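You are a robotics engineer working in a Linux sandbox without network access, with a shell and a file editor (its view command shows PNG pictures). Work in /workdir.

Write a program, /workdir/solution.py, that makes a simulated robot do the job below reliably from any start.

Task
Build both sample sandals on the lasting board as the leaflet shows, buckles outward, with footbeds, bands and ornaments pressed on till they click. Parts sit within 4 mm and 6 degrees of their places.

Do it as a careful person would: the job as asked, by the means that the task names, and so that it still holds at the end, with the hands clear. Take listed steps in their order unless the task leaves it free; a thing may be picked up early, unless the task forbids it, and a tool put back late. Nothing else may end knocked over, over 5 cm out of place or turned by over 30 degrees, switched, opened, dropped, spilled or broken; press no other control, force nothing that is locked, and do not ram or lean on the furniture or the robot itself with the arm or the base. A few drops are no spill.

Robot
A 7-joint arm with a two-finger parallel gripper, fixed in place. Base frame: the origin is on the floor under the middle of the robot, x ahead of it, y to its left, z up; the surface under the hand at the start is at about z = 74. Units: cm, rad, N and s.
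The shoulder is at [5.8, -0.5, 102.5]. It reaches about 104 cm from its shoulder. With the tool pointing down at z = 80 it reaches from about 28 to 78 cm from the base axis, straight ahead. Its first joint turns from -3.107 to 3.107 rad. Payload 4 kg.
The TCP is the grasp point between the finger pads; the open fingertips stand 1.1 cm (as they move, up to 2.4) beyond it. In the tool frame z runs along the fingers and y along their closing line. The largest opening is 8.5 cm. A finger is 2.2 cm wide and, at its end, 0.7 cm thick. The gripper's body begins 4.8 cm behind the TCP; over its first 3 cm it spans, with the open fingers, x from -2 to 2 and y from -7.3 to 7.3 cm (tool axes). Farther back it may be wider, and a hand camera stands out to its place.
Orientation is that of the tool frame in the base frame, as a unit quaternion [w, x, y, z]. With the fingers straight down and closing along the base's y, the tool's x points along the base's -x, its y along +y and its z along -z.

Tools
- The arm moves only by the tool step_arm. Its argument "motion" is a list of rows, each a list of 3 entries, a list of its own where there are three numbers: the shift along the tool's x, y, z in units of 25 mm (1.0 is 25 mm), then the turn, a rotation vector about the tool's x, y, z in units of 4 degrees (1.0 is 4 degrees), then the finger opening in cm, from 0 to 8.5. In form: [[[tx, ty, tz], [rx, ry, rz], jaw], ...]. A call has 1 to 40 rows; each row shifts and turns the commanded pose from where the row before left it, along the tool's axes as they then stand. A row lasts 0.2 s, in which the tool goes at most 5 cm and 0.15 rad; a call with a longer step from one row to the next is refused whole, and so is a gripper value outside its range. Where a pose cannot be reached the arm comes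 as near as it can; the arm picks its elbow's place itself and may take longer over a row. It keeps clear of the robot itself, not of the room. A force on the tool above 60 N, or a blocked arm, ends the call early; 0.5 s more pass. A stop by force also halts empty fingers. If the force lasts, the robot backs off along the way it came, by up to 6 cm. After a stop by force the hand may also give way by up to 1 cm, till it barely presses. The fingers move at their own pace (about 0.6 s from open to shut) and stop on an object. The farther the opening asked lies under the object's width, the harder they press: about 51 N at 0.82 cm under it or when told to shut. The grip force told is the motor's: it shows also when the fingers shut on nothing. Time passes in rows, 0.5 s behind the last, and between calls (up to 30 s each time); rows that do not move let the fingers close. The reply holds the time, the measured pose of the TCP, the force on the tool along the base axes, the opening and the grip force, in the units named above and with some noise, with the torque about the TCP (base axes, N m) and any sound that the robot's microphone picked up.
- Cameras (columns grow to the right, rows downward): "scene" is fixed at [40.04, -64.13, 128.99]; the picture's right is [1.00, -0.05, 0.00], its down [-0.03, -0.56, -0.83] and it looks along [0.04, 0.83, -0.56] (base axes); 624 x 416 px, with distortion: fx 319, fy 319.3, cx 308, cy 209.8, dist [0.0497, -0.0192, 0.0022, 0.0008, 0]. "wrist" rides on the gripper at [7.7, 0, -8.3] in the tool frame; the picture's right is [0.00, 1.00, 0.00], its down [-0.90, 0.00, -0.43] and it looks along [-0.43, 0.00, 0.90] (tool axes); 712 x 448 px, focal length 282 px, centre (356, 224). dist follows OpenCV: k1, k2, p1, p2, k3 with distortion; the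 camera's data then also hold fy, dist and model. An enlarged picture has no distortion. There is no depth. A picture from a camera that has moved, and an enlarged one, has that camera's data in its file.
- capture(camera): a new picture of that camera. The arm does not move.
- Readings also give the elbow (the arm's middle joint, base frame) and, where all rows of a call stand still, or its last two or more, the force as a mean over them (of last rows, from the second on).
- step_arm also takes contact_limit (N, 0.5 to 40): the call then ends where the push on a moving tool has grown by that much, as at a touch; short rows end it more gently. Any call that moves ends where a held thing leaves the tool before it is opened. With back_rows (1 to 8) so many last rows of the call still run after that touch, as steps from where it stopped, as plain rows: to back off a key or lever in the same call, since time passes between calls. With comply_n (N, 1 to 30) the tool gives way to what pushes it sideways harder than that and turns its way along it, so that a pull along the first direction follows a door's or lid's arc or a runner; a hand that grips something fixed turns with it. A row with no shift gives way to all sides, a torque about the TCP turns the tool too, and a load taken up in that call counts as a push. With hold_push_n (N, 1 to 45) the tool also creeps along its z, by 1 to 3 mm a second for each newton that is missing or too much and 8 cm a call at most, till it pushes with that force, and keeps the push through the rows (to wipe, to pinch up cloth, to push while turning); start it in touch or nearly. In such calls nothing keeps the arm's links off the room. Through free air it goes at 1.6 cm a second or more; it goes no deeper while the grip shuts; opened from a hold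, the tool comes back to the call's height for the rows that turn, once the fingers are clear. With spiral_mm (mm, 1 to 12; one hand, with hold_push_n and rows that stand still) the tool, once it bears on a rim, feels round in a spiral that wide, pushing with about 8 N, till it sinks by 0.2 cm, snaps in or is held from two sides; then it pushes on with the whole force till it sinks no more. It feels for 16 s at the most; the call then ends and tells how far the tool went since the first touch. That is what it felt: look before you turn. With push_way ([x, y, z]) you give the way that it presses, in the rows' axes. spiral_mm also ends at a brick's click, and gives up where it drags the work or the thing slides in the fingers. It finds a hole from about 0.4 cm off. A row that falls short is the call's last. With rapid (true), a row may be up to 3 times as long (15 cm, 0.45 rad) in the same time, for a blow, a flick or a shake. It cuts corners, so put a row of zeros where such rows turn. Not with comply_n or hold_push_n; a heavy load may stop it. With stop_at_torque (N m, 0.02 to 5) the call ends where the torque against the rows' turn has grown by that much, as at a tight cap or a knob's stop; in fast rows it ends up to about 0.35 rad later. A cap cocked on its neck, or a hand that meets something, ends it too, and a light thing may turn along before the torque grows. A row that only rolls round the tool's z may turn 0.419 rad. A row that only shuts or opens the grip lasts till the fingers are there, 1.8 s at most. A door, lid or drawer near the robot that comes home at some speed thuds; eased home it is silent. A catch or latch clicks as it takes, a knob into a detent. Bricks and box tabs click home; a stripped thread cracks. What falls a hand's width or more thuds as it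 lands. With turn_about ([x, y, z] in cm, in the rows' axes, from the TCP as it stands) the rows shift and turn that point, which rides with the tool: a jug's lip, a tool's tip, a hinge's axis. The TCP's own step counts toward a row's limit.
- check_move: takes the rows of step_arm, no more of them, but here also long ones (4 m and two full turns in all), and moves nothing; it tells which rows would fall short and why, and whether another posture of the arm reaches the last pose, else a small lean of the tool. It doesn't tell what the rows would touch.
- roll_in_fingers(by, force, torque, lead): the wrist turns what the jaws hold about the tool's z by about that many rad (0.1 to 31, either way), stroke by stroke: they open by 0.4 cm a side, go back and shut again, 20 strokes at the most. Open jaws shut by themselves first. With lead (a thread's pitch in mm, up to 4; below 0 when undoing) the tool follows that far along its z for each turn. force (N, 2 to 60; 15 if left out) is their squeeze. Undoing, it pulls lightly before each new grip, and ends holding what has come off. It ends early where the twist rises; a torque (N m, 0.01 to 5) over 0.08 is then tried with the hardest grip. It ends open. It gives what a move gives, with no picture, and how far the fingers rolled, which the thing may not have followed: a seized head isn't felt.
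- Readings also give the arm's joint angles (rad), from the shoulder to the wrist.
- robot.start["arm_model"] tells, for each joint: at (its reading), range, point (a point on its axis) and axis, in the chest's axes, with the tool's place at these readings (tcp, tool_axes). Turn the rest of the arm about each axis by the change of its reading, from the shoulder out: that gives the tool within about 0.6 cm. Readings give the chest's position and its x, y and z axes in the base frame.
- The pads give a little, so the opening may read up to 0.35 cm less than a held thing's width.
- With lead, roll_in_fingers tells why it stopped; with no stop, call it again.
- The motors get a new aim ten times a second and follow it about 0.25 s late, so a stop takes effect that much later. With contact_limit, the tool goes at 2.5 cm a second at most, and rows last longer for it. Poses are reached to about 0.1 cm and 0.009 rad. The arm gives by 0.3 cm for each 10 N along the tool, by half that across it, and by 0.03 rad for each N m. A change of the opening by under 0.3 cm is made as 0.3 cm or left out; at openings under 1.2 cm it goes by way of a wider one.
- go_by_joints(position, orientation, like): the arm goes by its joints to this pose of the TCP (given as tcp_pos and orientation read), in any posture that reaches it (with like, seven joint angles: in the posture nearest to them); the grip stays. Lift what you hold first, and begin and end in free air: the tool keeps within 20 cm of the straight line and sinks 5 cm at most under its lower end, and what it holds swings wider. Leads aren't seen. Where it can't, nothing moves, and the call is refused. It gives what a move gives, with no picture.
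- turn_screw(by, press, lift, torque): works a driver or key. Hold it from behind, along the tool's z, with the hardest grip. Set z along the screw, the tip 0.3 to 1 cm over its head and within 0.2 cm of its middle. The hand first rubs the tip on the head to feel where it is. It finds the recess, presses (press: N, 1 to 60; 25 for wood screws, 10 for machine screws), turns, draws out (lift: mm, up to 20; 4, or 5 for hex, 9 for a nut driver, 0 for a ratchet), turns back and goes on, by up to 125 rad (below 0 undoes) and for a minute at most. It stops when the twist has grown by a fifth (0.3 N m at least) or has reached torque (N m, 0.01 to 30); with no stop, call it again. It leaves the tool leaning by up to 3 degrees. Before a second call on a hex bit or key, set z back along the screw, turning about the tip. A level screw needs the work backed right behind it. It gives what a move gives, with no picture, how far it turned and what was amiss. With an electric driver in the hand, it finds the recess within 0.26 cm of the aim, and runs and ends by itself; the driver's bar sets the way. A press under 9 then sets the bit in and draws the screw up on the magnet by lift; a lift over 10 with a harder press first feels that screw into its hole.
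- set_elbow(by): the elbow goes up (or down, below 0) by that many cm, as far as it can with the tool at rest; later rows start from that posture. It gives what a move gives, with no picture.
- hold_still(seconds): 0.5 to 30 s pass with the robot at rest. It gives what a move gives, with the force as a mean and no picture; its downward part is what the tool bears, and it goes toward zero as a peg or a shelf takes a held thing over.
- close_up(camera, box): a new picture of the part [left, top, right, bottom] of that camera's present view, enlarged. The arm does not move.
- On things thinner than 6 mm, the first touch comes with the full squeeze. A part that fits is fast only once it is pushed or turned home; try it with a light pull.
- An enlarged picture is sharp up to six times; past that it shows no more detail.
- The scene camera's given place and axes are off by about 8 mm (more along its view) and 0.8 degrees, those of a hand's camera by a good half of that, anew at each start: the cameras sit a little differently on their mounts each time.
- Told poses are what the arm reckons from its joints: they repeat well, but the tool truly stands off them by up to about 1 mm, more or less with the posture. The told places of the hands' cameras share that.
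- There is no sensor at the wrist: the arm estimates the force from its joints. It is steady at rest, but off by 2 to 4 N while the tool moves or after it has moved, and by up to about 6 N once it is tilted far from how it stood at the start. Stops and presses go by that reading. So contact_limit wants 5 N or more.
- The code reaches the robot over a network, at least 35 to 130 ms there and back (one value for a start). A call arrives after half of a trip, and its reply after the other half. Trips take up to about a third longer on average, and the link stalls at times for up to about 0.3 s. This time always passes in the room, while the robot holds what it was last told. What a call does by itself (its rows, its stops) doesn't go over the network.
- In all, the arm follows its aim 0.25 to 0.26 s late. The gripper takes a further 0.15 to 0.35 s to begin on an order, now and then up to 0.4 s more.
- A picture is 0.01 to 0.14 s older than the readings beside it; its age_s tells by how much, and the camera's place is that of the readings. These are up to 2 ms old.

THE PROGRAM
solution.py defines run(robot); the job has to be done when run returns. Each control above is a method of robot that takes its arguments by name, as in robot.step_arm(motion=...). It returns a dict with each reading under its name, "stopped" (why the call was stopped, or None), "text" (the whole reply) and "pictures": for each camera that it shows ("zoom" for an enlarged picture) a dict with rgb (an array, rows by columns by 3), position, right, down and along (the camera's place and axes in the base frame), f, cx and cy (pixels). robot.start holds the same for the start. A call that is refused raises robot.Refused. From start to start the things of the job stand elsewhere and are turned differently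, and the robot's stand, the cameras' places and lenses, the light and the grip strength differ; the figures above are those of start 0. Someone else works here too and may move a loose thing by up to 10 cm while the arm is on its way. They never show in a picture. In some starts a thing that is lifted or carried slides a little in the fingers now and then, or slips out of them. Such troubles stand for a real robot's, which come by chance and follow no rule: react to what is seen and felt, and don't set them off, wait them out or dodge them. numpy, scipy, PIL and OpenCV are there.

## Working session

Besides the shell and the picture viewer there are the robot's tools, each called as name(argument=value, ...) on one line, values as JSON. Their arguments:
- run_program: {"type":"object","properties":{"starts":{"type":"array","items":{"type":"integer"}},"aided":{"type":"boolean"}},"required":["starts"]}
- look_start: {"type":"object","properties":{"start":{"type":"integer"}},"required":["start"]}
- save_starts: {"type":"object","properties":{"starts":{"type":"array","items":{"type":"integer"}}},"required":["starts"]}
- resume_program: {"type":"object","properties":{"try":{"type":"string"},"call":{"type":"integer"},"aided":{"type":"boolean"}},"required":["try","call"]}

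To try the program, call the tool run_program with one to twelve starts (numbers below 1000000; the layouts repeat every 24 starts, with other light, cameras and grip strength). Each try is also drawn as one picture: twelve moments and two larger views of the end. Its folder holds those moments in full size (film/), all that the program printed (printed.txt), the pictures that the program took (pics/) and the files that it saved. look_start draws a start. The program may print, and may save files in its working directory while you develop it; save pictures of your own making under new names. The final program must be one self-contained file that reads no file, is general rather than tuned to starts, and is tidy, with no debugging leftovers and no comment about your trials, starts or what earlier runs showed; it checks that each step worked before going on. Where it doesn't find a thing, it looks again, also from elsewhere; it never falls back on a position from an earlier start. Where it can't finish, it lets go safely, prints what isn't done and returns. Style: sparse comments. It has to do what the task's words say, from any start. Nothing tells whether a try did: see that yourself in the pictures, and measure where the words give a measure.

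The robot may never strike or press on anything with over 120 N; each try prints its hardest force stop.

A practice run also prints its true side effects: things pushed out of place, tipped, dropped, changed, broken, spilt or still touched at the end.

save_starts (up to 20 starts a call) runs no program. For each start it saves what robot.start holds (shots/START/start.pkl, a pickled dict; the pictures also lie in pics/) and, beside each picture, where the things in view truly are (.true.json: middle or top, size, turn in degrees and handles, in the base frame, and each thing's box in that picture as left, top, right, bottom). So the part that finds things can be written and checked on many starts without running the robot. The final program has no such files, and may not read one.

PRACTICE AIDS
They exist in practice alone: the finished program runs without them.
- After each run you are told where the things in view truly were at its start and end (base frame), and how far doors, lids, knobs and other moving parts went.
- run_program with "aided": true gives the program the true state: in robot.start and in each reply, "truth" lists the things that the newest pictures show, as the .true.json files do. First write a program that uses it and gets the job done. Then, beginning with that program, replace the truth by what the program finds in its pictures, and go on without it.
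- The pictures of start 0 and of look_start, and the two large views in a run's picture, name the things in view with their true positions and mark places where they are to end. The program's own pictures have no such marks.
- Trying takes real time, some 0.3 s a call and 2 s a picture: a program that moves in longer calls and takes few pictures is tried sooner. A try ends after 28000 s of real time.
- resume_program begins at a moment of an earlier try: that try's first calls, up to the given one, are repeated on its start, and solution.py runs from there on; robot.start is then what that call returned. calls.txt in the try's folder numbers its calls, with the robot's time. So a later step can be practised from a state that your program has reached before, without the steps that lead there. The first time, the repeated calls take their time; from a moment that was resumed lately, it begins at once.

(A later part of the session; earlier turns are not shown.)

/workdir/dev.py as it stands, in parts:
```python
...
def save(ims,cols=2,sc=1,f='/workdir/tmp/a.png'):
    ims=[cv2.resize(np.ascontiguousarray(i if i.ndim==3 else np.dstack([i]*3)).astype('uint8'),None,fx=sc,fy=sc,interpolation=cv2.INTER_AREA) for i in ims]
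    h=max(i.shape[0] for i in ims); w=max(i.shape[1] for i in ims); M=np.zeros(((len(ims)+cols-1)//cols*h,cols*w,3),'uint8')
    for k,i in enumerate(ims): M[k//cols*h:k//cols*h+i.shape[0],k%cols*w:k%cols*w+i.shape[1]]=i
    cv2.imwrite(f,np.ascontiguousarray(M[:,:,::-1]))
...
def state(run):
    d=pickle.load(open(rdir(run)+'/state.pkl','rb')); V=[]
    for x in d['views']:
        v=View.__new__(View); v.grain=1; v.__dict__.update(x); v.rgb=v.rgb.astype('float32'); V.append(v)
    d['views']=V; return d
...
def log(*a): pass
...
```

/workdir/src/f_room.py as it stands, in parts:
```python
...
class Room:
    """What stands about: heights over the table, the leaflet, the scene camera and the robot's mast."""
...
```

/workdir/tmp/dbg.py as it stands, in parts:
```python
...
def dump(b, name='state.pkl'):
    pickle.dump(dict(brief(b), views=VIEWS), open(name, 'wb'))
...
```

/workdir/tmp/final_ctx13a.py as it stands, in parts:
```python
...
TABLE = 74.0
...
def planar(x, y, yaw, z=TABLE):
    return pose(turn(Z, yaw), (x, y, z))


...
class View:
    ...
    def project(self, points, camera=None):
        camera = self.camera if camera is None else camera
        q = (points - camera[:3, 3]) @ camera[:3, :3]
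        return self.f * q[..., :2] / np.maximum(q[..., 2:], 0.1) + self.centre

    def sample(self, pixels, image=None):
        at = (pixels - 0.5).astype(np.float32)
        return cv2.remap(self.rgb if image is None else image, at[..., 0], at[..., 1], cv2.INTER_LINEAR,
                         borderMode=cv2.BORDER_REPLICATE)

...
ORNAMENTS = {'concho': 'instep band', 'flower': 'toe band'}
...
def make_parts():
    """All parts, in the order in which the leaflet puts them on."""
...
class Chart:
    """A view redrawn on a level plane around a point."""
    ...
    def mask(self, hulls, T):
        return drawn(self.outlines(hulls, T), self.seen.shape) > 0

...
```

```bash
cd /workdir && cat src/f_room.py src/g_eyes.py; cat dev.py
```

```text
# ---------------------------------------------------------------- keeping clear

CELL, EXTENT = 0.2, 125.0
MAST = np.array([-5.0, 16.0])


def box_points(box, step):
    middle, half = box[:3], box[3:]
    points = grid(*(np.linspace(-1, 1, int(np.ceil(2 * h / step)) + 1) for h in half))
    return middle + points[(np.abs(points) == 1).sum(1) >= 2] * half


@functools.lru_cache(None)
def hand_points(gap):
    """Points over the hand in the tool frame, and how far each keeps above things."""
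    boxes = hand_boxes(gap)
    fingers = np.vstack([box_points(box, 0.75) for box in boxes[[2, 3, 5, 6]]])
    housings = np.array([[8.3, 0, -9.7, 1.7, 1.3, 1.8], [-2.8, 0, -11, 2.8, 1.9, 2.5], [3.9, 0, -15.8, 3.9, 4.7, 1.8]])
    body = [box_points(box, 1.6) for box in [*boxes[[0, 1, 4, 7]], *housings]]
    body = np.vstack(body + [np.c_[circle(4.0, count=12), np.full(12, z)] for z in (-10, -14, -18)])
    return np.vstack([fingers, body]), np.r_[np.full(len(fingers), 0.03), np.full(len(body), 0.5)]


def cells(points):
    return np.clip(((points[..., :2] + EXTENT) / CELL).astype(np.int32), 0, int(2 * EXTENT / CELL) - 1)


class Room:
    """What stands about: heights over the table, the leaflet, the scene camera and the robot's mast."""

    def __init__(self, camera, leaflet=None, level=TABLE):
        self.camera, self.leaflet = camera, leaflet
        self.heights = np.full((int(2 * EXTENT / CELL),) * 2, level, np.float32)

    def add(self, shape, T, margin=0.25):
        for low, high in shape.hulls:
            low, high = apply(T, low), apply(T, high)
            upright = abs(unit(high[0] - low[0])[2]) > 0.99
            self.fill(low[:, :2] if upright else hull_of(np.vstack([low, high])), max(*low[:, 2], *high[:, 2]), margin)

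    def fill(self, outline, top, margin):
        corners = (outline + EXTENT) / CELL - 0.5
        low = np.maximum(corners.min(0) - margin / CELL - 1, 0).astype(int)
        high = (corners.max(0) + margin / CELL + 3).astype(int)
        patch = self.heights[low[1]:high[1], low[0]:high[0]]
        patch[swollen(drawn([corners - low], patch.shape), margin / CELL) & (patch < top)] = top

    def height(self, points):
        at = cells(points)
        return self.heights[at[..., 1], at[..., 0]]

    def to_leaflet(self, points):
        """Distance from the leaflet, or a little less."""
        if self.leaflet is None:
            return np.full(points.shape[:-1], 99.0)
        q = apply(inv(self.leaflet), points)
        along = unit(np.diff(LEAFLET_SIDE, axis=0))
        out = np.c_[along[:, 1], -along[:, 0]]
        across = (q[..., ::2] @ out.T - (LEAFLET_SIDE[:-1] * out).sum(1)).max(-1)
        return np.hypot(np.maximum(across, 0), np.maximum(np.abs(q[..., 1]) - LEAFLET_WIDTH / 2, 0))

    def to_tall_things(self, points):
        return np.min([self.to_leaflet(points), np.linalg.norm(points - self.camera, axis=-1) - 4,
                       np.linalg.norm(points[..., :2] - MAST, axis=-1) - 4], 0)

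    def arm_clearance(self, joints):
        elbow, wrist, tool = links(joints)
        palm = tool[..., :3, 3] - 12 * tool[..., :3, 2]
        clearance = np.inf
        for a, b, radius in ((SHOULDER + 0 * elbow, elbow, 4.7), (elbow, wrist, 4.6), (wrist, palm, 4.2)):
            axis = a[..., None, :] + np.linspace(0, 1, 18)[:, None] * (b - a)[..., None, :]
            clearance = np.minimum(clearance, self.to_tall_things(axis).min(-1) - radius)
        return np.minimum(clearance, (axis[..., 2] - self.height(axis)).min(-1) - 8)

    def hand_clearance(self, tools, gap, load=None):
        """Height to spare over things, and distance from the leaflet and the camera."""
        points, keep = hand_points(round(gap, 1))
        if load is not None:
            points, keep = np.vstack([points, load]), np.r_[keep, np.zeros(len(load))]
        over, beside = np.zeros((2, len(tools)))
        for k in range(0, len(tools), 500):
            world = points @ np.swapaxes(tools[k:k + 500, :3, :3], 1, 2) + tools[k:k + 500, None, :3, 3]
            over[k:k + 500] = (world[..., 2] - self.height(world) - keep).min(1)
            beside[k:k + 500] = self.to_tall_things(world).min(1)
        return over, beside

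    def allows(self, tools, gap, load=None, over=0.0, beside=1.0):
        """Which of the tool poses the arm reaches without touching anything."""
        joints, slack = joints_for(tools)
        good = slack > 0
        if good.any():
            good[good] = self.arm_clearance(joints[good]) > beside
        if good.any():
            above, away = self.hand_clearance(tools[good], gap, load)
            good[good] = (above > over) & (away > beside)
        return good

    def clearances(self, joints, gap, load):
        return self.arm_clearance(joints), *self.hand_clearance(links(joints)[2], gap, load)

    def passable(self, start, goal, gap, load):
        """Whether the joints can go evenly from start to goal with room to spare."""
        count = int(np.abs(goal - start).max() / 0.04 + np.abs(goal - start)[:4].max() / 0.015) + 3
        joints = np.linspace(start, goal, count)
        ease = np.clip(np.abs(joints[:, None] - [start, goal]).max(2) / 0.15, 0, 1)
        for free, wanted in zip(self.clearances(joints, gap, load), (1.8, 1.5, 1.8)):
            if (free < (np.minimum(free[[0, -1]] - 0.15, wanted) * (1 - ease) + wanted * ease).min(1)).any():
                return False
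        return True

    def route(self, start, goal, gap, load=None, trail=()):
        """Postures to pass through on the way to goal; trail holds those by which the arm has come."""
        stops = np.array([*ways_out(start), *ways_out(goal), *ways_round(start, goal), *trail])
        stops = np.vstack([stops, *(np.c_[stops[:, :6], np.full(len(stops), end[6])][np.abs(stops[:, 6] - end[6]) > 0.5]
                                    for end in (start, goal))])
        stops = np.vstack([start, goal, stops[np.min(self.clearances(stops, gap, load), 0) > 0.8]])
        places = links(stops)[2][:, :3, 3]
        costs = 12 + np.linalg.norm(places[:, None] - places, axis=2) + 4 * np.abs(stops[:, None] - stops).max(2)
        checked = set()
        while True:
            before = dijkstra(costs, indices=0, return_predecessors=True)[1]
            if before[1] < 0:
                raise Trouble('there is no free way for the arm')
            path = [1]
            while path[0] != 0:
                path.insert(0, before[path[0]])
            for leg in zip(path, path[1:]):
                if leg not in checked and not self.passable(stops[leg[0]], stops[leg[1]], gap, load):
                    costs[leg] = np.inf
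                    break
                checked.add(leg)
            else:
                return [hop for a, b in zip(path, path[1:]) for hop in hops(stops[a], stops[b])]


def ways_out(joints):
    """Postures above and beside the given one."""
    tool = links(joints)[2]
    inward = unit((SHOULDER - tool[:3, 3]) * [1, 1, 0])
    for up, back in [(5, 0), (5, 4), (11, 0), (11, 8), (20, 0), (20, 12), (34, 5), (34, 18), (0, 8), (0, -8)]:
        moved, slack = joints_for(shift(*(up * Z + back * inward)) @ tool)
        if slack > -0.1:
            yield moved
    for lift in (0.12, 0.3, 0.55):
        yield joints - lift * np.eye(7)[1]
    for aside, up in itertools.product((-0.35, -0.08, 0.08, 0.35), (0, 5)):
        yield joints_for(shift(z=up) @ tool)[0] + aside * np.eye(7)[0]


def ways_round(start, goal):
    """Postures with the hand pointing down, between two others and to either side of them."""
    low, high = sorted((start[0], goal[0]))
    way, reach, height = grid(np.arange(low - 0.8, high + 0.9, 0.4), (32, 48, 64), (18, 38)).T
    R = pointing_down(way)
    joints, slack = joints_for(pose(R, SHOULDER * [1, 1, 0] + reach[:, None] * R[..., 0] + np.outer(TABLE + height, Z)))
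    return joints[slack > 0]


def hops(start, goal):
    """Splits a move of the joints into pieces in which the tool keeps near a straight line."""
    places = links(np.linspace(start, goal, 11))[2][:, :3, 3]
    bulge = np.linalg.norm(places - np.linspace(places[0], places[-1], 11), axis=1).max()
    if bulge < 9 and places[:, 2].min() > places[[0, -1], 2].min() - 2.5:
        return [goal]
    middle = (start + goal) / 2
    return hops(start, middle) + hops(middle, goal)


# ---------------------------------------------------------------- taking pictures

EXPOSURES = 12


def dark_share(picture):
    return (np.max(picture['rgb'], -1) < 14).mean()


class Eyes:
    """The wrist camera: where to look from, and how it really sits on the hand."""

    def __init__(self, arm):
        self.arm, self.correction = arm, np.eye(4)
        self.hard_light = dark_share(arm.robot.start['pictures']['scene']) > 0.12
        self.lens = arm.robot.start['pictures']['wrist']
        self.size = np.array(self.lens['rgb'].shape[1::-1])
        self.mount = inv(arm.tool) @ told_camera(self.lens)

    def pixels(self, points):
        """Where points, given in the tool frame, appear in the whole picture."""
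        q = apply(inv(self.mount @ self.correction), points)
        return self.lens['f'] * q[..., :2] / np.maximum(q[..., 2:], 0.1) + [self.lens['cx'], self.lens['cy']]

    def misses(self, points):
        """Which points, given in the tool frame, are out of the picture or behind the hand."""
        pixels = self.pixels(points)
        outside = ((pixels < 10) | (pixels > self.size - 10)).any(-1)
        return outside | behind_hand(self.mount[:3, 3], points, self.arm.gap)

    def look(self, points=None):
        """A picture from here, enlarged on the points if there are any."""
        zoom = 1
        if points is not None:
            pixels = np.clip(self.pixels(apply(inv(self.arm.tool), points)), 0, self.size)
            low, high = pixels.min(0), pixels.max(0)
            zoom = min(5, *(self.size / (high - low + 1)))
        box = None
        if zoom >= 1.1:
            half = self.size / zoom / 2
            middle = np.clip((low + high) / 2, half, self.size - half)
            box = np.round(np.r_[middle - half, middle + half]).astype(int).tolist()
        pictures = [self.shoot(box)]
        # What lies in deep shadow drowns in the grain of a single picture.
        if self.hard_light and dark_share(pictures[0]) > 0.03:
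            pictures += [self.shoot(box) for _ in range(EXPOSURES - 1)]
        # The arm steers by its own reading of the TCP, but the picture tells its axes more finely.
        tool = pose((told_camera(pictures[-1]) @ inv(self.mount))[:3, :3], self.arm.tool[:3, 3])
        return View(pictures, tool, self.mount, self.correction, self.arm.gap)

    def shoot(self, box):
        if box is None:
            return self.arm.robot.capture(camera='wrist')['pictures']['wrist']
        return self.arm.robot.close_up(camera='wrist', box=box)['pictures']['zoom']

    def viewpoint(self, room, points, distance, yaw=None, avoid=()):
        """A tool pose that shows the points from about that distance and, as far as may be, from above."""
        middle, mount = (points.min(0) + points.max(0)) / 2, self.mount
        yaws, pitch, row, far = grid(np.radians(range(0, 360, 15)), np.radians(range(-30, 51, 10)),
                                     (-0.45, -0.25, 0.0), (1, 1.25, 1.6)).T
        R = pointing_down(yaws, pitch)
        rays = (R @ mount[:3, :3] @ unit(np.c_[0 * row, row, 1 + 0 * row])[..., None])[..., 0]
        eyes = middle - distance * far[:, None] * rays
        tools = pose(R, eyes - R @ mount[:3, 3])
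        joints, slack = joints_for(tools)
        keep = (slack > 0) & (rays[:, 2] < -0.6)
        tools, joints, rays, eyes, yaws, far = (a[keep] for a in (tools, joints, rays, eyes, yaws, far))
        hidden = self.misses((points - tools[:, None, :3, 3]) @ tools[:, :3, :3])
        for share in (0.1, 0.2, 0.35, 0.5, 0.7):
            hidden |= room.to_leaflet(points + share * (eyes[:, None] - points)) <= 0
        cost = (10 * hidden.mean(1) + 4 * (1 + rays[:, 2]) + 1.5 * (far - 1)
                + 0.15 * np.abs(joints - self.arm.joints).max(1))
        if yaw is not None:
            cost += 1 - np.cos(yaws - yaw)
        for view in avoid:
            cost += 3 * np.exp(-np.linalg.norm(eyes - view.camera[:3, 3], axis=1) / 6)
        for some in np.array_split(np.argsort(cost), len(cost) // 100 + 1):
            good = some[room.allows(tools[some], self.arm.gap, over=2.0, beside=2.2)]
            if len(good):
                return tools[good[0]]
        raise Trouble('there is no place to look from')

    def calibrate(self, views, shape, places):
        """Finds the camera's correction from views of one thing on the table; returns that thing's pose."""
        seen = [Edges(view, shape, place, 0.15) for view, place in zip(views, places)]
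        found = [e.found(np.zeros(len(e.index)), 1.5) for e in seen]

        def misses(v):
            parts = [(e.moved(planar(*v[6:]), e.view.told @ twist(v[:6])) - target) * np.sqrt(weight) / e.scale
                     for e, (target, weight) in zip(seen, found)]
            return np.concatenate(parts + [0.1 * v[:3], 5 * v[3:6]])

        guess = np.r_[np.zeros(6), places[0][:2, 3], heading(places[0][:, 0])]
        v = least_squares(misses, guess, loss='soft_l1', f_scale=0.05).x
        self.correction = twist(v[:6])
        for view in views:
            view.camera = view.told @ self.correction
        return planar(*v[6:])
import json,glob,os,sys,pickle,time,numpy as np,cv2
for f in sorted(glob.glob('/workdir/src/*.py')): exec(compile(open(f).read(),f,'exec'))
np.set_printoptions(precision=3,suppress=True,linewidth=160)
def save(ims,cols=2,sc=1,f='/workdir/tmp/a.png'):
    ims=[cv2.resize(np.ascontiguousarray(i if i.ndim==3 else np.dstack([i]*3)).astype('uint8'),None,fx=sc,fy=sc,interpolation=cv2.INTER_AREA) for i in ims]
    h=max(i.shape[0] for i in ims); w=max(i.shape[1] for i in ims); M=np.zeros(((len(ims)+cols-1)//cols*h,cols*w,3),'uint8')
    for k,i in enumerate(ims): M[k//cols*h:k//cols*h+i.shape[0],k%cols*w:k%cols*w+i.shape[1]]=i
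    cv2.imwrite(f,np.ascontiguousarray(M[:,:,::-1]))
def overlay(v,items,k=1):
    im=cv2.resize(np.ascontiguousarray((255*(np.clip(v.rgb,0,255)/255.)**.75).astype('uint8')),None,fx=k,fy=k,interpolation=cv2.INTER_CUBIC)
    for it in items:
        shape,T=it[:2]
        try: e=Edges(v,shape,T,.1,it[2] if len(it)>2 else ())
        except Trouble: continue
        t,w=e.found(np.zeros(len(e.index)),1.5); hit=(np.abs(t)<max(1.2,.04*e.scale))&(w>.03)
        for p,h in zip(e.pixels,hit): cv2.circle(im,tuple(np.round((p*k-.5)*16).astype(int)),16,(0,255,0) if h else (255,0,255),-1,cv2.LINE_AA,4)
    return im
from dev_kin import CAM
def loadview(run,n,E=np.eye(4),gap=8.5):
    f=[x for x in glob.glob(f'/workdir/runs/{run}*/pics/{n:03d}_*.png') if 'scene' not in x][0]
    c=json.load(open(f[:-3]+'json')); c['rgb']=cv2.imread(f)[:,:,::-1]
    return View([c],told_camera(c)@inv(CAM),CAM,E,gap)
def rdir(run): return sorted(glob.glob(f'/workdir/runs/{run}*'),key=len)[0]
def state(run):
    d=pickle.load(open(rdir(run)+'/state.pkl','rb')); V=[]
    for x in d['views']:
        v=View.__new__(View); v.grain=1; v.__dict__.update(x); v.rgb=v.rgb.astype('float32'); V.append(v)
    d['views']=V; return d
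class Fake:
    class Refused(Exception): pass
    def __init__(s,n): s.start=pickle.load(open(f'/workdir/shots/{n%24}/start.pkl','rb'))
def bench_of(run,cls=None):
    d=state(run); n=int(rdir(run).split('start')[1].split('_')[0]); b=(cls or Bench)(Fake(n))
    for k in 'board leaflet table edge lasts camera'.split(): setattr(b,k,d[k])
    b.eyes.correction=d['correction']; b.eyes.mount=d['mount'] if 'mount' in d else d['mounts'][0]; b.arm.joints=d['joints']
    for p,T,dn in zip(b.parts,d['poses'],d['done']): p.pose=T; p.done=dn
    b.views=d['views']; b.n=n
    if b.lasts and np.shape(b.lasts[0])!=(4,4): b.map_table(b.views[1:4])
    return b
def truth(n):
    T={}
    for c in ['scene','wrist']:
        for t in json.load(open(f'/workdir/shots/{n%24}/pics/000_{c}.true.json'))['things']: T[(t['name'],tuple(t['centre']))]=t
    return list(T.values())
def check(b):
    out=[]
    for p in b.parts:
        if p.pose is None: out.append(p.name+' LOST'); continue
        c=apply(p.pose,(p.points.min(0)+p.points.max(0))/2)
        ts=[t for t in truth(b.n) if (p.name==t['name'] if p.kind in THICKNESS else p.kind in t['name'])]
        if not ts: out.append(p.name+' ?'); continue
        t=min(ts,key=lambda t:np.linalg.norm(c-t['centre'])); per=360 if p.kind in THICKNESS else 180 if p.kind in BANDS else 45 if p.kind=='flower' else 1e-3
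        dy=(np.degrees(heading(p.pose[:,1]))-t['yaw']+per/2)%per-per/2; e=c-t['centre']
        out.append(f"{p.side:+d}{p.kind[:3]}({e[0]:.1f},{e[1]:.1f},{dy:.0f})")
    return ' '.join(out)
def log(*a): pass
def show(T): return ''
def tw(T): return ''
def checkpoint(*a): pass
def from_ck(run,call,cls):
    b=bench_of(run,cls); d=pickle.loads(pickle.load(open(rdir(run)+'/cks.pkl','rb'))[call])
    for k in 'board leaflet table edge lasts camera'.split(): setattr(b,k,d[k])
    b.eyes.correction=d['correction']; b.eyes.mount=d['mount'] if 'mount' in d else d['mounts'][0]; b.arm.joints=d['joints']; b.arm.aim=b.arm.tool=d['aim']
    for p,T,dn in zip(b.parts,d['poses'],d['done']): p.pose=T; p.done=dn
    b.V={v.call:v for v in b.views}
    return b
def roomimg(b,mid,half=30,part=None,k=3):
    room=b.room(part); a=cells(np.array(mid)-half); n=int(2*half/CELL); H=room.heights[a[1]:a[1]+n,a[0]:a[0]+n]
    P=np.c_[(grid(np.arange(n),np.arange(n))[:,::-1]+a)*CELL-EXTENT,np.full(n*n,TABLE+.1)]
    im=np.dstack([np.clip((H-TABLE)*25+30,0,255)]*3); im[(room.to_leaflet(P)<=0).reshape(n,n)]=(200,100,0)
    return cv2.resize(im[::-1].astype('uint8'),None,fx=k,fy=k,interpolation=cv2.INTER_NEAREST)
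def light(run,call,cls=None):
    b=(cls or Builder)(Fake(int(run.split('start')[1]))); d=pickle.loads(pickle.load(open(rdir(run)+'/cks.pkl','rb'))[call])
    for k in 'board leaflet table edge lasts camera'.split(): setattr(b,k,d[k])
    b.eyes.correction,b.eyes.mount,b.arm.joints=d['correction'],d['mount'],d['joints']; b.arm.aim=b.arm.tool=d['aim']
    for p,T,dn in zip(b.parts,d['poses'],d['done']): p.pose=T; p.done=dn
    return b
def peak():
    import resource; return resource.getrusage(resource.RUSAGE_SELF).ru_maxrss//1000
```

```bash
cd /workdir && ls runs/062_start548 | head -20; grep -n "identify\|TROUBLE" runs/062_start548/log.txt | head -40; cat runs/062_start548/printed.txt; cat tmp/dbg.py; ls runs | tail -80 | tr '\n' ' '; df -h /workdir
```

```text
calls.txt
cks.pkl
film
film.png
log.txt
pics
printed.txt
solution.py
state.pkl
33:[30] identify right buckle band (48.99,-18.40,75.00 y30.9 t90.0) 0.95
36:[32] identify left instep band (57.64,-14.07,75.10 y15.0 t90.0) 0.94
39:[34] identify None None 0
42:[36] identify left toe band (38.58,1.95,75.00 y155.5 t90.0) 0.98
45:[38] identify left flower (46.98,0.60,74.00 y125.6 t0.0) 1.0
48:[40] identify left concho (50.06,11.13,74.00 y90.7 t0.0) 0.99
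51:[42] identify right concho (47.08,43.29,74.00 y100.1 t0.0) 0.96
54:[44] identify left flower (47.89,55.58,74.00 y117.7 t0.0) 1.0
57:[46] identify right toe band (35.99,59.68,75.00 y169.3 t90.0) 0.97
62:[50] identify left buckle band (38.43,67.92,75.00 y0.8 t90.0) 0.96
65:[52] identify right instep band (50.72,76.01,75.10 y-53.9 t90.0) 0.99
171:[129] identify None None 0
174:[131] identify None None 0
175:[131] identify None None 0
178:[133] identify left flower (47.00,0.63,74.00 y125.7 t0.0) 1.0
189:[143] identify right flower (47.83,55.60,74.00 y117.7 t0.0) 1.0
Both sandals are built.


import pickle, base64, time as _time
VIEWS, CALLS, LAST, LOG = [], [0], [0], open('log.txt', 'w')
def log(*a):
    print(f'[{CALLS[0]}]', *a, file=LOG, flush=True)
def show(T):
    return 'None' if T is None else f'({T[0,3]:.2f},{T[1,3]:.2f},{T[2,3]:.2f} y{np.degrees(heading(T[:,1])):.1f} t{np.degrees(np.arccos(np.clip(T[2,2],-1,1))):.1f})'
def tw(T):
    v = untwist(T); return '[%.2f %.2f %.2f | %.1f %.1f %.1f]' % (*v[:3], *np.degrees(v[3:]))
class Proxy:
    def __init__(s, robot):
        s.r, s.start, s.Refused = robot, robot.start, robot.Refused
    def __getattr__(s, name):
        def call(**k):
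            if name == 'go_by_joints': log('    swing', np.round(LAST[0], 2).tolist(), '->', np.round(k['like'], 2).tolist(), np.round(k['position'], 1).tolist())
            try: out = getattr(s.r, name)(**k)
            except s.r.Refused as e:
                log(name, 'REFUSED', e); raise
            CALLS[0] += 1
            LAST[0] = out.get('joint angles', LAST[0])
            if name in ('step_arm', 'hold_still') or out['stopped']:
                extra = [l for l in out['text'].split('\n') if l.split(':')[0] not in ('time','tcp_pos','orientation','contact_force','moment','finger_gap','finger_force','joint angles','elbow','chest position','chest axes')]
                log('   ', name, len(k.get('motion', [])), {a: (np.round(b, 2).tolist()) for a, b in k.items() if a not in ('motion','like','position','orientation')} or '', out['tcp_pos'], 'F', out['contact_force'], 'gap', out['finger_gap'], out['finger_force'], out['stopped'] or '', *extra)
            return out
        return call
_look = Eyes.look
def look(self, points=None):
    v = _look(self, points); v.call = CALLS[0]; log('view', len(VIEWS)); VIEWS.append(dict(v.__dict__, rgb=v.rgb.round().astype(np.uint8) if v.grain==1 else v.rgb.astype(np.float16))); return v
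Eyes.look = look
def brief(b):
    return dict(board=b.board, leaflet=b.leaflet, table=b.table, edge=b.edge, lasts=b.lasts, camera=b.camera, correction=b.eyes.correction, mount=b.eyes.mount,
                poses=[p.pose for p in b.parts], done=[p.done for p in b.parts], joints=b.arm.joints, aim=b.arm.aim, jaw=b.arm.jaw, call=CALLS[0])
def dump(b, name='state.pkl'):
    pickle.dump(dict(brief(b), views=VIEWS), open(name, 'wb'))
CKS = {}
def checkpoint(b, why=''):
    CKS[CALLS[0]] = pickle.dumps(brief(b)); pickle.dump(CKS, open('cks.pkl', 'wb')); log('CHECKPOINT', why)
def begin(robot, cls):
    r = Proxy(robot)
    if 'RESUME' not in globals(): return cls(r)
    d = min((pickle.loads(base64.b64decode(x)) for x in RESUME), key=lambda d: np.abs(d['joints'] - robot.start['joint angles']).max()); CALLS[0] = d['call']
    r.start = dict(r.hold_still(seconds=0.5), pictures=r.capture(camera='wrist')['pictures']); r.start['pictures']['scene'] = dict(r.capture(camera='scene')['pictures']['scene'], position=d['camera'])
    b = cls(r)
    for k in 'board leaflet table edge lasts'.split(): setattr(b, k, d[k])
    b.eyes.correction, b.eyes.mount, b.arm.aim, b.arm.jaw = d['correction'], d['mount'], d['aim'], d['jaw']
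    for p, T, dn in zip(b.parts, d['poses'], d['done']): p.pose, p.done, p.upset = T, dn, T is None
    return b
056_start515 057_start516 057_start517 057_start518 057_start519 057_start520 057_start521 057_start522 057_start523 057_start524 057_start525 057_start526 057_start527 058_start528 058_start529 058_start530 058_start531 058_start532 058_start533 058_start534 058_start535 058_start536 058_start537 058_start538 058_start539 059_start1000 059_start1001 059_start1002 059_start1003 059_start1004 059_start1005 059_start1006 059_start1007 059_start1008 059_start1009 059_start1010 059_start1011 060_start1000 060_start1001 060_start1005 060_start1007 061_start1007 062_start540 062_start541 062_start542 062_start543 062_start544 062_start545 062_start546 062_start547 062_start548 062_start550 062_start551 062_start575 063_start1100 063_start1101 063_start1102 063_start1103 063_start1104 063_start1105 063_start1106 063_start1107 063_start1108 063_start1109 063_start1110 063_start1111 064_start1112 064_start1113 064_start1114 064_start1115 064_start1116 064_start1117 064_start1118 064_start1119 064_start1120 064_start1121 064_start1122 064_start1123 065_start1112 065_start1123 Filesystem      Size  Used Avail Use% Mounted on
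/dev/vda        252G   29G   53G  36% /
```

```bash
cd /workdir && cat src/c_view.py src/d_parts.py
```

```text
# ---------------------------------------------------------------- seeing

def fingertip(gap):
    """How far the fingertips stand beyond the TCP."""
    return np.sqrt(5.7 ** 2 - (gap / 2 - 0.54) ** 2) - 3.23


def hand_boxes(gap):
    """Middles and half sizes of fingers, links and palm, in the tool frame."""
    tip, boxes = fingertip(gap), [[0, 0, -8.7, 2.0, 3.8, 3.4], [0, 0, -8.3, 1.3, 5.9 + gap / 6, 2.7]]
    for side in (-1, 1):
        boxes += [[0, side * (gap / 2 + 0.37), tip - 0.7, 1.1, 0.37, 0.7],
                  [0, side * (gap / 2 + 0.67), tip - 2.7, 1.1, 0.67, 1.3],
                  [0, side * (gap / 2 + 1.5), tip - 5.6, 2.0, 1.6, 1.7]]
    return np.array(boxes)


def behind_hand(eye, points, gap):
    rays = points - eye + 1e-9
    hidden = np.zeros(points.shape[:-1], bool)
    for box in hand_boxes(gap):
        a, b = ((box[:3] + s * (box[3:] + 0.15) - eye) / rays for s in (-1, 1))
        enter, leave = np.minimum(a, b).max(-1), np.maximum(a, b).min(-1)
        hidden |= (enter < leave) & (leave > 0) & (enter < 1)
    return hidden


def told_camera(picture):
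    u, _, vt = np.linalg.svd(np.column_stack([picture['right'], picture['down'], picture['along']]))
    return pose(u @ vt, picture['position'])


class View:
    """A picture of the wrist camera, or the mean of several."""

    def __init__(self, pictures, tool, mount, correction, gap):
        self.told, self.tool, self.gap = tool @ mount, tool, gap
        self.camera = self.told @ correction
        self.f, self.centre = pictures[0]['f'], np.array([pictures[0]['cx'], pictures[0]['cy']], float)
        self.rgb = cv2.GaussianBlur(np.mean([picture['rgb'] for picture in pictures], 0, np.float32), (0, 0), 0.7)
        self.grain = len(pictures) ** -0.5
        self.size = np.array(self.rgb.shape[1::-1])

    def project(self, points, camera=None):
        camera = self.camera if camera is None else camera
        q = (points - camera[:3, 3]) @ camera[:3, :3]
        return self.f * q[..., :2] / np.maximum(q[..., 2:], 0.1) + self.centre

    def sample(self, pixels, image=None):
        at = (pixels - 0.5).astype(np.float32)
        return cv2.remap(self.rgb if image is None else image, at[..., 0], at[..., 1], cv2.INTER_LINEAR,
                         borderMode=cv2.BORDER_REPLICATE)

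    def shows(self, points):
        """Which points are in the picture and not behind the hand."""
        pixels = self.project(points)
        to_tool = inv(self.tool)
        return (((pixels > 4) & (pixels < self.size - 4)).all(-1)
                & ~behind_hand(apply(to_tool, self.camera[:3, 3]), apply(to_tool, points), self.gap))

    def visible_edges(self, shape, T, others=()):
        eye = apply(inv(T), self.camera[:3, 3]) - shape.points
        front_a, front_b = (shape.faces_a * eye).sum(1) > 0, (shape.faces_b * eye).sum(1) > 0
        index = np.flatnonzero(np.where(shape.smooth, front_a != front_b, front_a | front_b))
        points = apply(T, shape.points[index])
        shown = self.shows(points)
        index, points = index[shown], points[shown]
        rays = points[:, None] + unit(self.camera[:3, 3] - points)[:, None] * np.r_[0.1:8:0.12, 8:14:0.2][:, None]
        hidden = np.zeros(len(index), bool)
        for solid, place in [(shape, T), *others]:
            hidden |= solid.contains(apply(inv(place), rays)).any(1)
        return index[~hidden]


class Edges:
    """What a view shows across each visible edge sample of a shape near the pose T."""

    def __init__(self, view, shape, T, reach, others=()):
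        self.view, self.index = view, view.visible_edges(shape, T, others)
        if len(self.index) < 12:
            raise Trouble('too little of the thing is in view')
        self.points, self.marks = shape.points[self.index], shape.marks[self.index]
        world = apply(T, self.points)
        self.pixels = view.project(world)
        along = unit(view.project(world + 0.01 * shape.tangents[self.index] @ T[:3, :3].T) - self.pixels)
        self.normals = np.c_[along[:, 1], -along[:, 0]]
        self.scale = view.f / np.linalg.norm(world.mean(0) - view.camera[:3, 3])
        half = int(np.ceil(reach * self.scale)) + 4
        self.offsets = np.arange(-half, half + 0.1, 0.5)
        line = self.pixels[:, None] + self.offsets[:, None] * self.normals[:, None]
        colour = sum(view.sample(line + s * along[:, None]) for s in (-1.5, 0, 1.5)) / 3
        self.slope = np.linalg.norm(np.gradient(colour, 0.5, axis=1), axis=2)
        light = cv2.blur(colour.mean(2), (9, 1)) + 30 * view.grain
        self.strength = self.slope / light
        s = self.strength
        self.peaks = np.zeros(s.shape, bool)
        self.peaks[:, 1:-1] = ((self.slope[:, 1:-1] >= self.slope[:, :-2]) & (self.slope[:, 1:-1] > self.slope[:, 2:])
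                               & (s[:, 1:-1] > 0.035) & (self.slope[:, 1:-1] > 2.5 * view.grain ** 1.5))

    def moved(self, T, camera=None):
        """How far each sample lies across its edge at another pose, in pixels."""
        return ((self.view.project(apply(T, self.points), camera) - self.pixels) * self.normals).sum(1)

    def scores(self, moves, blur):
        """Support by the picture for each row of moves."""
        ridge = np.where(self.peaks, self.strength / (self.strength + 0.06), 0).astype(np.float32)
        ridge = cv2.dilate(ridge, np.ones((1, 2 * int(blur * self.scale) + 1)))
        ridge = cv2.GaussianBlur(ridge, (0, 1), max(1.5, blur * self.scale), sigmaY=0.01)
        column = np.clip(np.round(2 * (moves - self.offsets[0])).astype(np.int32), 0, len(self.offsets) - 1)
        return ridge[np.arange(len(ridge)), column].sum(-1)

    def found(self, expected, spread):
        """The likeliest edge on each line, and its weight."""
        weight = self.strength / (self.strength + 0.15) * self.peaks
        weight = weight * np.exp(-0.5 * ((self.offsets - expected[:, None]) / spread) ** 2)
        row, j = np.arange(len(weight)), np.clip(weight.argmax(1), 1, len(self.offsets) - 2)
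        a, b, c = (self.slope[row, j + k] for k in (-1, 0, 1))
        fine = np.clip((a - c) / (2 * (a - 2 * b + c) - 1e-6), -1, 1)
        return self.offsets[j] + 0.5 * fine, weight[row, j]


def derivative(function, count):
    zero = function(np.zeros(count))
    return np.column_stack([(function(step) - zero) * 1e4 for step in np.eye(count) * 1e-4])


def fit(views, shape, guess, spread, frame=np.eye(4), others=(), search=True):
    """The pose that best matches the edges in the views, and the share of edges that were found.

    spread: how far the guess may be off along and about the axes of frame (given in the shape's axes).
    """
    spread, back = np.asarray(spread, float), inv(frame)
    lever = np.linalg.norm(apply(back, shape.points), axis=1).max()
    size = spread * [1, 1, 1, lever, lever, lever]
    free = np.argsort(-size)[:3]

    def at(v):
        return guess @ frame @ twist(v) @ back

    def slopes(edges, v):
        return derivative(lambda d: edges.moved(at(v + d)), 6)

    v = np.zeros(6)
    for share in (1.0, 0.25) if search else ():
        seen = [Edges(view, shape, at(v), share * size[free].sum(), others) for view in views]
        step = max(share * size.max() / 8, 0.03)
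        trials = np.zeros((1, 6)) + grid(*(np.linspace(-1, 1, 2 * int(np.ceil(share * size[k] / step)) + 1)
                                           * share * spread[k] for k in free)) @ np.eye(6)[free]
        score = sum(e.scores(trials.astype(np.float32) @ slopes(e, v).T.astype(np.float32), step) for e in seen)
        v = v + trials[np.argmax(score * (1 - 0.03 * (((v + trials) / spread) ** 2).sum(1)))]
    for reach in (0.12, 0.05):
        seen = [Edges(view, shape, at(v), 3 * reach, others) for view in views]
        for _ in range(5):
            H, g = np.diag(4 / spread ** 2), -4 * v / spread ** 2
            for e in seen:
                J, now = slopes(e, v), e.moved(at(v))
                target, weight = e.found(now, max(1.2, 0.6 * reach * e.scale))
                weight = weight / (1 + (target - now) ** 2) * 0.3
                H, g = H + J.T @ (J * weight[:, None]), g + J.T @ (weight * (target - now))
            v = v + np.linalg.solve(H, g)
    return at(v), support(views, shape, at(v), others)


def support(views, shape, T, others=(), marks=None):
    hits = []
    for view in views:
        e = Edges(view, shape, T, 0.1, others)
        target, weight = e.found(np.zeros(len(e.index)), 1.5)
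        hit = (np.abs(target) < max(1.2, 0.04 * e.scale)) & (weight > 0.03)
        hits.append(hit if marks is None else hit[e.marks == marks])
    hits = np.concatenate(hits)
    return hits.sum() / max(len(hits), 6)


# ---------------------------------------------------------------- the parts
# Board and soles: x towards the heel, y towards the right sandal. Bands: x along the sole, z from the feet up.

SOLE = np.array([
    (-10.99, -0.52), (-10.74, -1.41), (-10.49, -2), (-10.26, -2.36), (-9.98, -2.7), (-9.45, -3.1),
    (-8.51, -3.51), (-7.76, -3.69), (-4.51, -3.69), (-3.71, -3.6), (-1.95, -3.26), (-0.04, -2.76),
    (0.96, -2.61), (4.92, -2.62), (7.18, -2.8), (7.78, -2.79), (8.43, -2.69), (9.03, -2.54), (9.53, -2.37),
    (9.92, -2.14), (10.21, -1.89), (10.62, -1.36), (10.87, -0.72), (11, -0.18), (10.98, 0.22), (10.81, 0.86),
    (10.61, 1.37), (10.32, 1.76), (9.98, 2.07), (9.54, 2.34), (8.49, 2.68), (7.69, 2.81), (3.38, 2.92),
    (1.42, 3.05), (0.06, 3.21), (-0.98, 3.41), (-2.18, 3.58), (-3.94, 3.75), (-4.68, 3.78), (-5.62, 3.73),
    (-6.17, 3.65), (-7.67, 3.33), (-8.52, 3.01), (-9.51, 2.44), (-9.82, 2.22), (-10.2, 1.85), (-10.65, 1.21),
    (-10.97, 0.37)])
LEFT, RIGHT = -1, 1
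BOARD_TOP, RECESS, SANDAL_Y = 2.0, 0.3, 5.2
THICKNESS = {'outsole': 0.7, 'midsole': 1.0, 'footbed': 1.0}
PEGS, PEG_TOP = (-5.0, 7.8), 2.2
SLOT_DEPTH, WALL, STUD = 0.6, 0.3, 0.55
# Place on the right footbed (x, y), half width, height and breadth.
BANDS = {'toe band': (-6.62, -0.18, 2.89, 3.3, 2.0),
         'buckle band': (-2.78, 0.18, 2.735, 4.29, 2.0),
         'instep band': (1.2, 0.2, 2.2, 5.29, 2.2)}
ORNAMENTS = {'concho': 'instep band', 'flower': 'toe band'}
LEAFLET_WIDTH, LEAFLET_SIDE = 42.0, np.array([(0, 0), (-15.5, 26.5), (-16.5, 26.5), (-19.3, 0)])
OVERTURNED = pose(turn(X, np.pi), Z)
ARCH_AXES = pose(np.array([[0, 0, 1], [1, 0, 0], [0, 1, 0]]))


def leaflet_shape():
    shape = Shape()
    run, rise = LEAFLET_SIDE[1]
    length = np.hypot(run, rise)
    shape.add_prism(rectangle(length, LEAFLET_WIDTH, -length / 2), -0.3, 0, 0.7, pose(turn(Y, np.arctan2(rise, -run))))
    return shape


def last_shape():
    shape = Shape()
    layers = (0, (0.98, 0.85), 1.2), (0.4, (0.92, 0.72), 2.6), (3.8, (0.61, 0.48), 4.3), (6.5, (0.35, 0.3), 6.6)
    for middle, scale, top in layers:
        shape.add_prism(sided(SOLE[::2] * scale + [middle, 0], LEFT), 0, top, 2.0)
    return shape


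def recesses():
    return [sided(grown(SOLE, 0.17) + [0, SANDAL_Y], side) for side in (LEFT, RIGHT)]


def board_shape():
    shape = Shape()
    shape.add_prism(rounded(24.8, 20.84, 1.0), 0, BOARD_TOP, 0.5)
    for outline in recesses():
        shape.add_mark(outline, BOARD_TOP, 0.5)
    return shape


def add_slots(shape, band, side, z, step):
    x, y, half, _, breadth = BANDS[band]
    for leg in (-half, half):
        shape.add_mark(rectangle(breadth + 0.17, 0.47, x, side * y + leg), z, step)


def sole_shape(kind, side):
    shape = Shape()
    shape.add_prism(sided(SOLE, side), 0, THICKNESS[kind] - 0.08, 0.35)
    if kind == 'outsole':
        for x in PEGS:
            shape.add_prism(circle(0.35, x, count=12), THICKNESS[kind], PEG_TOP, 0.25, mark=True)
    if kind == 'midsole':
        for x in PEGS:
            shape.add_mark(circle(0.455, x), THICKNESS[kind] - 0.12, 0.2)
    if kind == 'footbed':
        for band in BANDS:
            add_slots(shape, band, side, THICKNESS[kind] - 0.03, 0.2)
    return shape


def arch_of(kind):
    """Points (y, z) along the middle of a band's wall, and the way it runs at each."""
    _, _, half, height, _ = BANDS[kind]
    angle = np.linspace(0, np.pi, 41)
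    radius = (np.abs(np.cos(angle)) ** 2.8 + np.sin(angle) ** 2.8) ** (-1 / 2.8)
    arch = np.c_[half * radius * np.cos(angle), SLOT_DEPTH + (height - SLOT_DEPTH) * radius * np.sin(angle)]
    arch = np.vstack([(half, 0), arch, (-half, 0)])
    return arch, unit(np.gradient(arch, axis=0))


def band_shape(kind):
    _, _, _, height, breadth = BANDS[kind]
    arch, along = arch_of(kind)
    out = np.c_[along[:, 1], -along[:, 0]] * WALL / 2
    shape = Shape()
    shape.add_prism(np.vstack([arch + out, (arch - out)[::-1]]), -breadth / 2, breadth / 2, 0.2, ARCH_AXES)
    if kind == 'buckle band':
        frame = pose(turn(X, np.radians(-54)), (0, 2.355, 3.645))
        shape.add_prism(rounded(2.0, 2.0, 0.25), -0.13, 0.13, 0.2, frame, mark=True)
    else:
        shape.add_prism(circle(0.225, count=12), 0, STUD - 0.05, 0.15, shift(z=height + WALL / 2), mark=True)
    return shape


def ornament_shape(kind):
    shape = Shape()
    if kind == 'concho':
        shape.add_prism(circle(1.2), 0, 0.65, 0.12)
        shape.add_mark(circle(0.92), 0.7, 0.2)
    else:
        angle = np.arange(96) * 2 * np.pi / 96
        shape.add_prism(circle(1.0, count=96) * (1.058 + 0.294 * np.abs(np.cos(4 * angle)))[:, None], 0, 0.7, 0.12)
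        shape.add_mark(circle(0.5), 0.82, 0.12)
    shape.add_mark(circle(0.29), 0, 0.1, -Z)
    return shape


def lying(kind, up):
    """A band on one of its rims, with its middle over the origin."""
    _, _, _, height, breadth = BANDS[kind]
    return shift(z=breadth / 2) @ pose(turn(Y, -up * np.pi / 2)) @ shift(z=-height / 2)


def finger_grasps(x, z, lean, yaw, y, width):
    """Tool poses in a part's frame, with the camera on either side.

    The fingers close along y, their tips are centred on (x, z), and the hand leans from z towards x.
    """
    for flip in (0, np.pi):
        R = turn(Z, yaw) @ turn(Y, lean) @ pointing_down(flip)
        yield pose(R, np.array([x, y, z]) - fingertip(width - 0.2) * R[:, 2]), width


def pinch_point(lean):
    """Where the middle of the fingertips lies from their lowest corner, when that bears near a given spot."""
    return -np.clip(2 * lean, -0.7, 0.7) * np.cos(lean), 1.1 * abs(np.sin(lean))


def sole_grasps(kind, side):
    points = resample(sided(SOLE, side), 0.1)[0]
    for x, lean in itertools.product((2.6, 4.6, -5.4, 7.4), np.radians(range(-56, 57, 7))):
        near = points[np.abs(points[:, 0] - x) < 0.8]
        lines = [np.polyfit(near[near[:, 1] * s > 0, 0] - x, near[near[:, 1] * s > 0, 1], 1) for s in (-1, 1)]
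        slope, y = np.mean(lines, 0)
        dx, dz = pinch_point(lean)
        for grasp, width in finger_grasps(x + dx, 0.14 + dz, lean, slope, y, lines[1][1] - lines[0][1]):
            # The soft outsole droops and turns when it is held far from its middle.
            yield grasp, width, (0.3 if kind == 'outsole' else 0.08) * abs(x - 1) + lean ** 2


def band_grasps(kind):
    _, _, half, _, breadth = BANDS[kind]
    for lean in np.radians(range(-178, 179, 4)):
        if abs(lean) > 1.1 and round(np.degrees(lean)) % 12 not in (2, 10):
            continue
        dx, dz = pinch_point(lean)
        z = SLOT_DEPTH + 0.25 + dz if abs(lean) < 1.1 else 1.45
        short = np.sign(lean) * (0.16 - breadth / 2 + 1.1 * abs(np.cos(lean)))
        for x in [dx] * int(abs(lean) < 0.9) + [short] * int(abs(lean) > 0.45):
            for grasp, width in finger_grasps(x, z, lean, 0, 0, 2 * half + WALL):
                yield grasp, width, 0.4 * abs(x - dx) * (abs(lean) < 1.1)


def wall_grasps(kind):
    """Pinches of the wall of a band that lies on its rim; they serve only to fetch it from an awkward place."""
    arch, along = arch_of(kind)
    angles = np.radians((93, 120, 150, 180, 210, 240, 267))
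    spots = [np.argmax(along @ (np.cos(angle), np.sin(angle))) for angle in angles]
    for k, up, lean in itertools.product(spots, (1, -1), np.radians((0, 36, -36, 45, -45, 54, -54))):
        way, curved = np.r_[0, along[k]], k in spots[1:-1]
        rim = pose(np.column_stack([way, np.cross(up * X, way), up * X]), np.r_[up * BANDS[kind][4] / 2, arch[k]])
        for grasp, width in finger_grasps(-lean, pinch_point(lean)[1] - 1.0, lean, 0, 0.2 * up * curved, WALL + 0.6):
            yield rim @ grasp, width, 1.5 + 0.3 * curved


def ornament_grasps(kind):
    # A flower is held by one petal on each side, or by two.
    holds = [(2.7, 0), (2.55, 0.3)] * 8 if kind == 'flower' else [(2.4, 0)] * 24
    for (k, (width, cost)), lean in itertools.product(enumerate(holds), np.radians(range(0, 57, 7))):
        dx, dz = pinch_point(lean)
        # When it stands on its edge, the fingers have to keep short of the far side.
        short = 0.16 + 1.1 * np.cos(lean) - width / 2
        for x, face in itertools.product([dx] + [short] * int(lean > 0.7 and short > dx), (np.eye(4), OVERTURNED)):
            for grasp, _ in finger_grasps(x, 0.14 + dz, lean, 0, 0, width):
                yield face @ planar(0, 0, 2 * np.pi * k / len(holds), 0) @ grasp, width, cost + lean ** 2 + x - dx


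class Part:
    """A part of one sandal: its shape, how it rests and is held, where it is, and where it belongs on its base."""

    def __init__(self, kind, side, base):
        self.kind, self.side, self.base = kind, side, base
        self.name = f"{'left' if side == LEFT else 'right'} {kind}"
        self.pose, self.done, self.clicked, self.upset = None, False, False, False
        self.picks = self.presses = self.shoves = self.vain_searches = 0
        self.clicks = kind not in ('outsole', 'midsole')
        self.rests, turns = [np.eye(4)], 1
        if kind in THICKNESS:
            self.shape, grasps = sole_shape(kind, side), sole_grasps(kind, side)
            self.seat = shift(z=THICKNESS[base.kind]) if base else shift(0, side * SANDAL_Y, BOARD_TOP - RECESS)
            self.depth = PEG_TOP - sum(THICKNESS[below.kind] for below in self.bases()) if base else RECESS
            self.top = np.array([1.4, 0, THICKNESS[kind]])
        elif kind in BANDS:
            self.shape, grasps = band_shape(kind), [*band_grasps(kind), *wall_grasps(kind)]
            x, y, _, height, _ = BANDS[kind]
            self.seat = planar(x, side * y, np.pi * (side == LEFT), THICKNESS['footbed'] - SLOT_DEPTH)
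            self.depth, self.top = SLOT_DEPTH, (height + WALL / 2) * Z
            turns = 1 if kind == 'buckle band' else 2
            self.rests += [lying(kind, 1), lying(kind, -1)][:3 - turns]
        else:
            self.shape, grasps = ornament_shape(kind), ornament_grasps(kind)
            self.seat, self.depth, self.top = shift(*base.top), STUD, Z
            turns = 8 if kind == 'flower' else 24
            self.rests += [self.set_down(turn(Y, -np.pi / 2) @ turn(Z, np.pi / 8 * (kind == 'flower')))]
        self.symmetries = pose(turn(Z, np.arange(turns) * 2 * np.pi / turns))
        self.grasps, self.widths, self.costs = map(np.array, zip(*grasps))
        self.twins = KDTree(self.grasps.reshape(-1, 16)).query(
            (self.symmetries[:, None] @ self.grasps).reshape(turns, -1, 16))[1]
        self.points = np.vstack([self.top, *(ring for hull in self.shape.hulls for ring in hull)])
        self.size = np.ptp(self.points, axis=0).max()
        filled = np.vstack([self.shape.points, self.shape.points * [1, 0, 1]])
        self.bulk = filled[np.unique(np.round(filled / 1.2), axis=0, return_index=True)[1]]

    def set_down(self, R):
        """The pose with the axes R in which it stands on the origin."""
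        points = self.shape.points @ R.T
        return pose(R, -np.r_[points[:, :2].mean(0), points[:, 2].min()])

    def lies_flat(self, T):
        return T[2, 2] > 0.99 or self.kind in BANDS and abs(T[2, 0]) > 0.99

    def bases(self):
        return [self.base, *self.base.bases()] if self.base else []


def make_parts():
    """All parts, in the order in which the leaflet puts them on."""
    parts = {}
    order = [('outsole', None), ('midsole', 'outsole'), ('footbed', 'midsole'), ('instep band', 'footbed'),
             ('buckle band', 'footbed'), ('toe band', 'footbed'), *ORNAMENTS.items()]
    for (kind, base), side in itertools.product(order, (LEFT, RIGHT)):
        parts[kind, side] = Part(kind, side, parts.get((base, side)))
    return list(parts.values())
```

```bash
cd /workdir && cat > tmp/fc.py <<'E'
exec(open('dev.py').read())
d=state('062_start548'); V={v.call:v for v in d['views']}
print(d['table'])
ims=[]
for c in (38,44,133,143,40,42):
    v=V[c]; ims.append(v.rgb)
save(ims,3,0.6)
E
python3 tmp/fc.py
```

```text
[ 4.914  0.177 -0.169]
```

View /workdir/tmp/a.png

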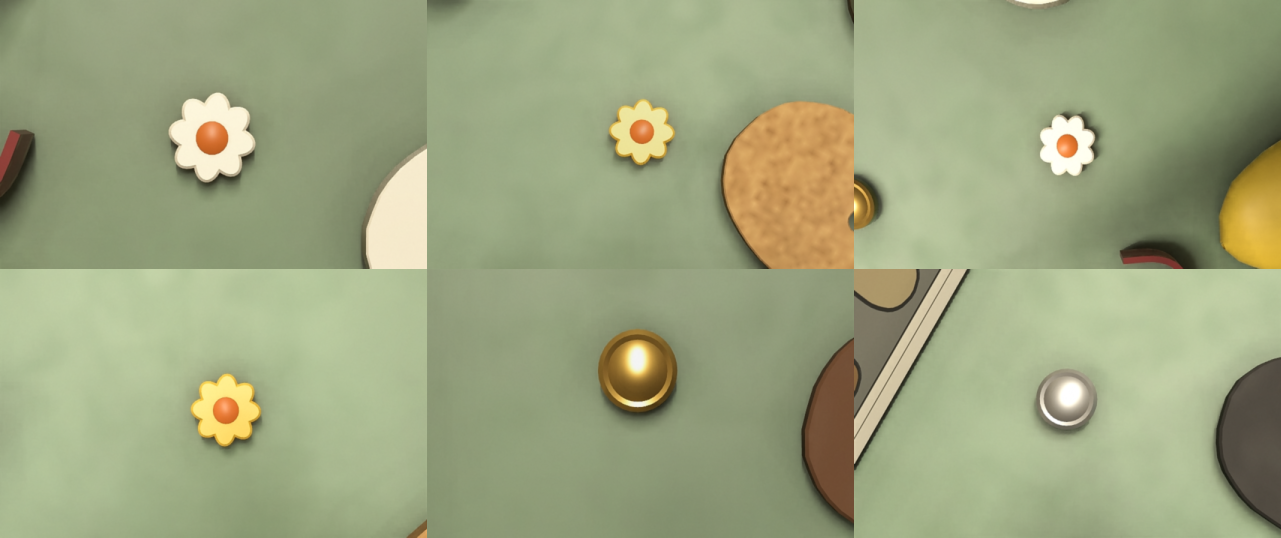

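```bash
cd /workdir && nproc && free -g | head -2 && cat > tmp/fc2.py <<'E'
exec(open('dev.py').read())
import re
from multiprocessing import Pool
PARTS={p.name:p for p in make_parts()}
def one(rd):
    run=os.path.basename(rd); out=[]
    try: d=state(run)
    except Exception as e: return out
    V={v.call:v for v in d['views']}; n=int(run.split('start')[1])
    for l in open(rd+'/log.txt'):
        m=re.match(r'\[(\d+)\] identify (left|right) (.*?) \((.*?),(.*?),(.*?) y(.*?) t(.*?)\) (.*)',l)
        if not m or int(m[1]) not in V: continue
        kind=m[3]
        if kind not in ORNAMENTS or abs(float(m[8]))>1: continue
        v=V[int(m[1])]; p=PARTS[m[2]+' '+kind]; T=planar(float(m[4]),float(m[5]),np.radians(float(m[7])-90))
        ch=Chart(v,Room(d['camera'],d['leaflet']),d['table'],np.r_[T[:2,3],TABLE+1],3,10)
        mk=ch.mask(p.shape.hulls,T)
        rgb=v.sample(v.project(ch.points))
        out.append(dict(run=run,n=n,call=int(m[1]),side=m[2],kind=kind,xy=T[:2,3],share=float(m[9]),col=ch.colours,mask=mk,rgb=rgb,shaded=ch.shaded,table=d['table'],T=T,eye=v.camera[:3,3]))
    return out
if __name__=='__main__':
    rds=[r for r in sorted(glob.glob('runs/*')) if os.path.exists(r+'/state.pkl') and os.path.exists(r+'/log.txt') and int(os.path.basename(r)[:3])>=37]
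    print(len(rds))
    with Pool(3) as P: R=sum(P.map(one,rds,1),[])
    pickle.dump(R,open('tmp/fc.pkl','wb')); print(len(R))
E
time python3 tmp/fc2.py
```

```text
2
               total        used        free      shared  buff/cache   available
Mem:               3           0           3           0           0           3
98
438
real	0m26.934s
user	0m7.999s
sys	0m19.831s
```

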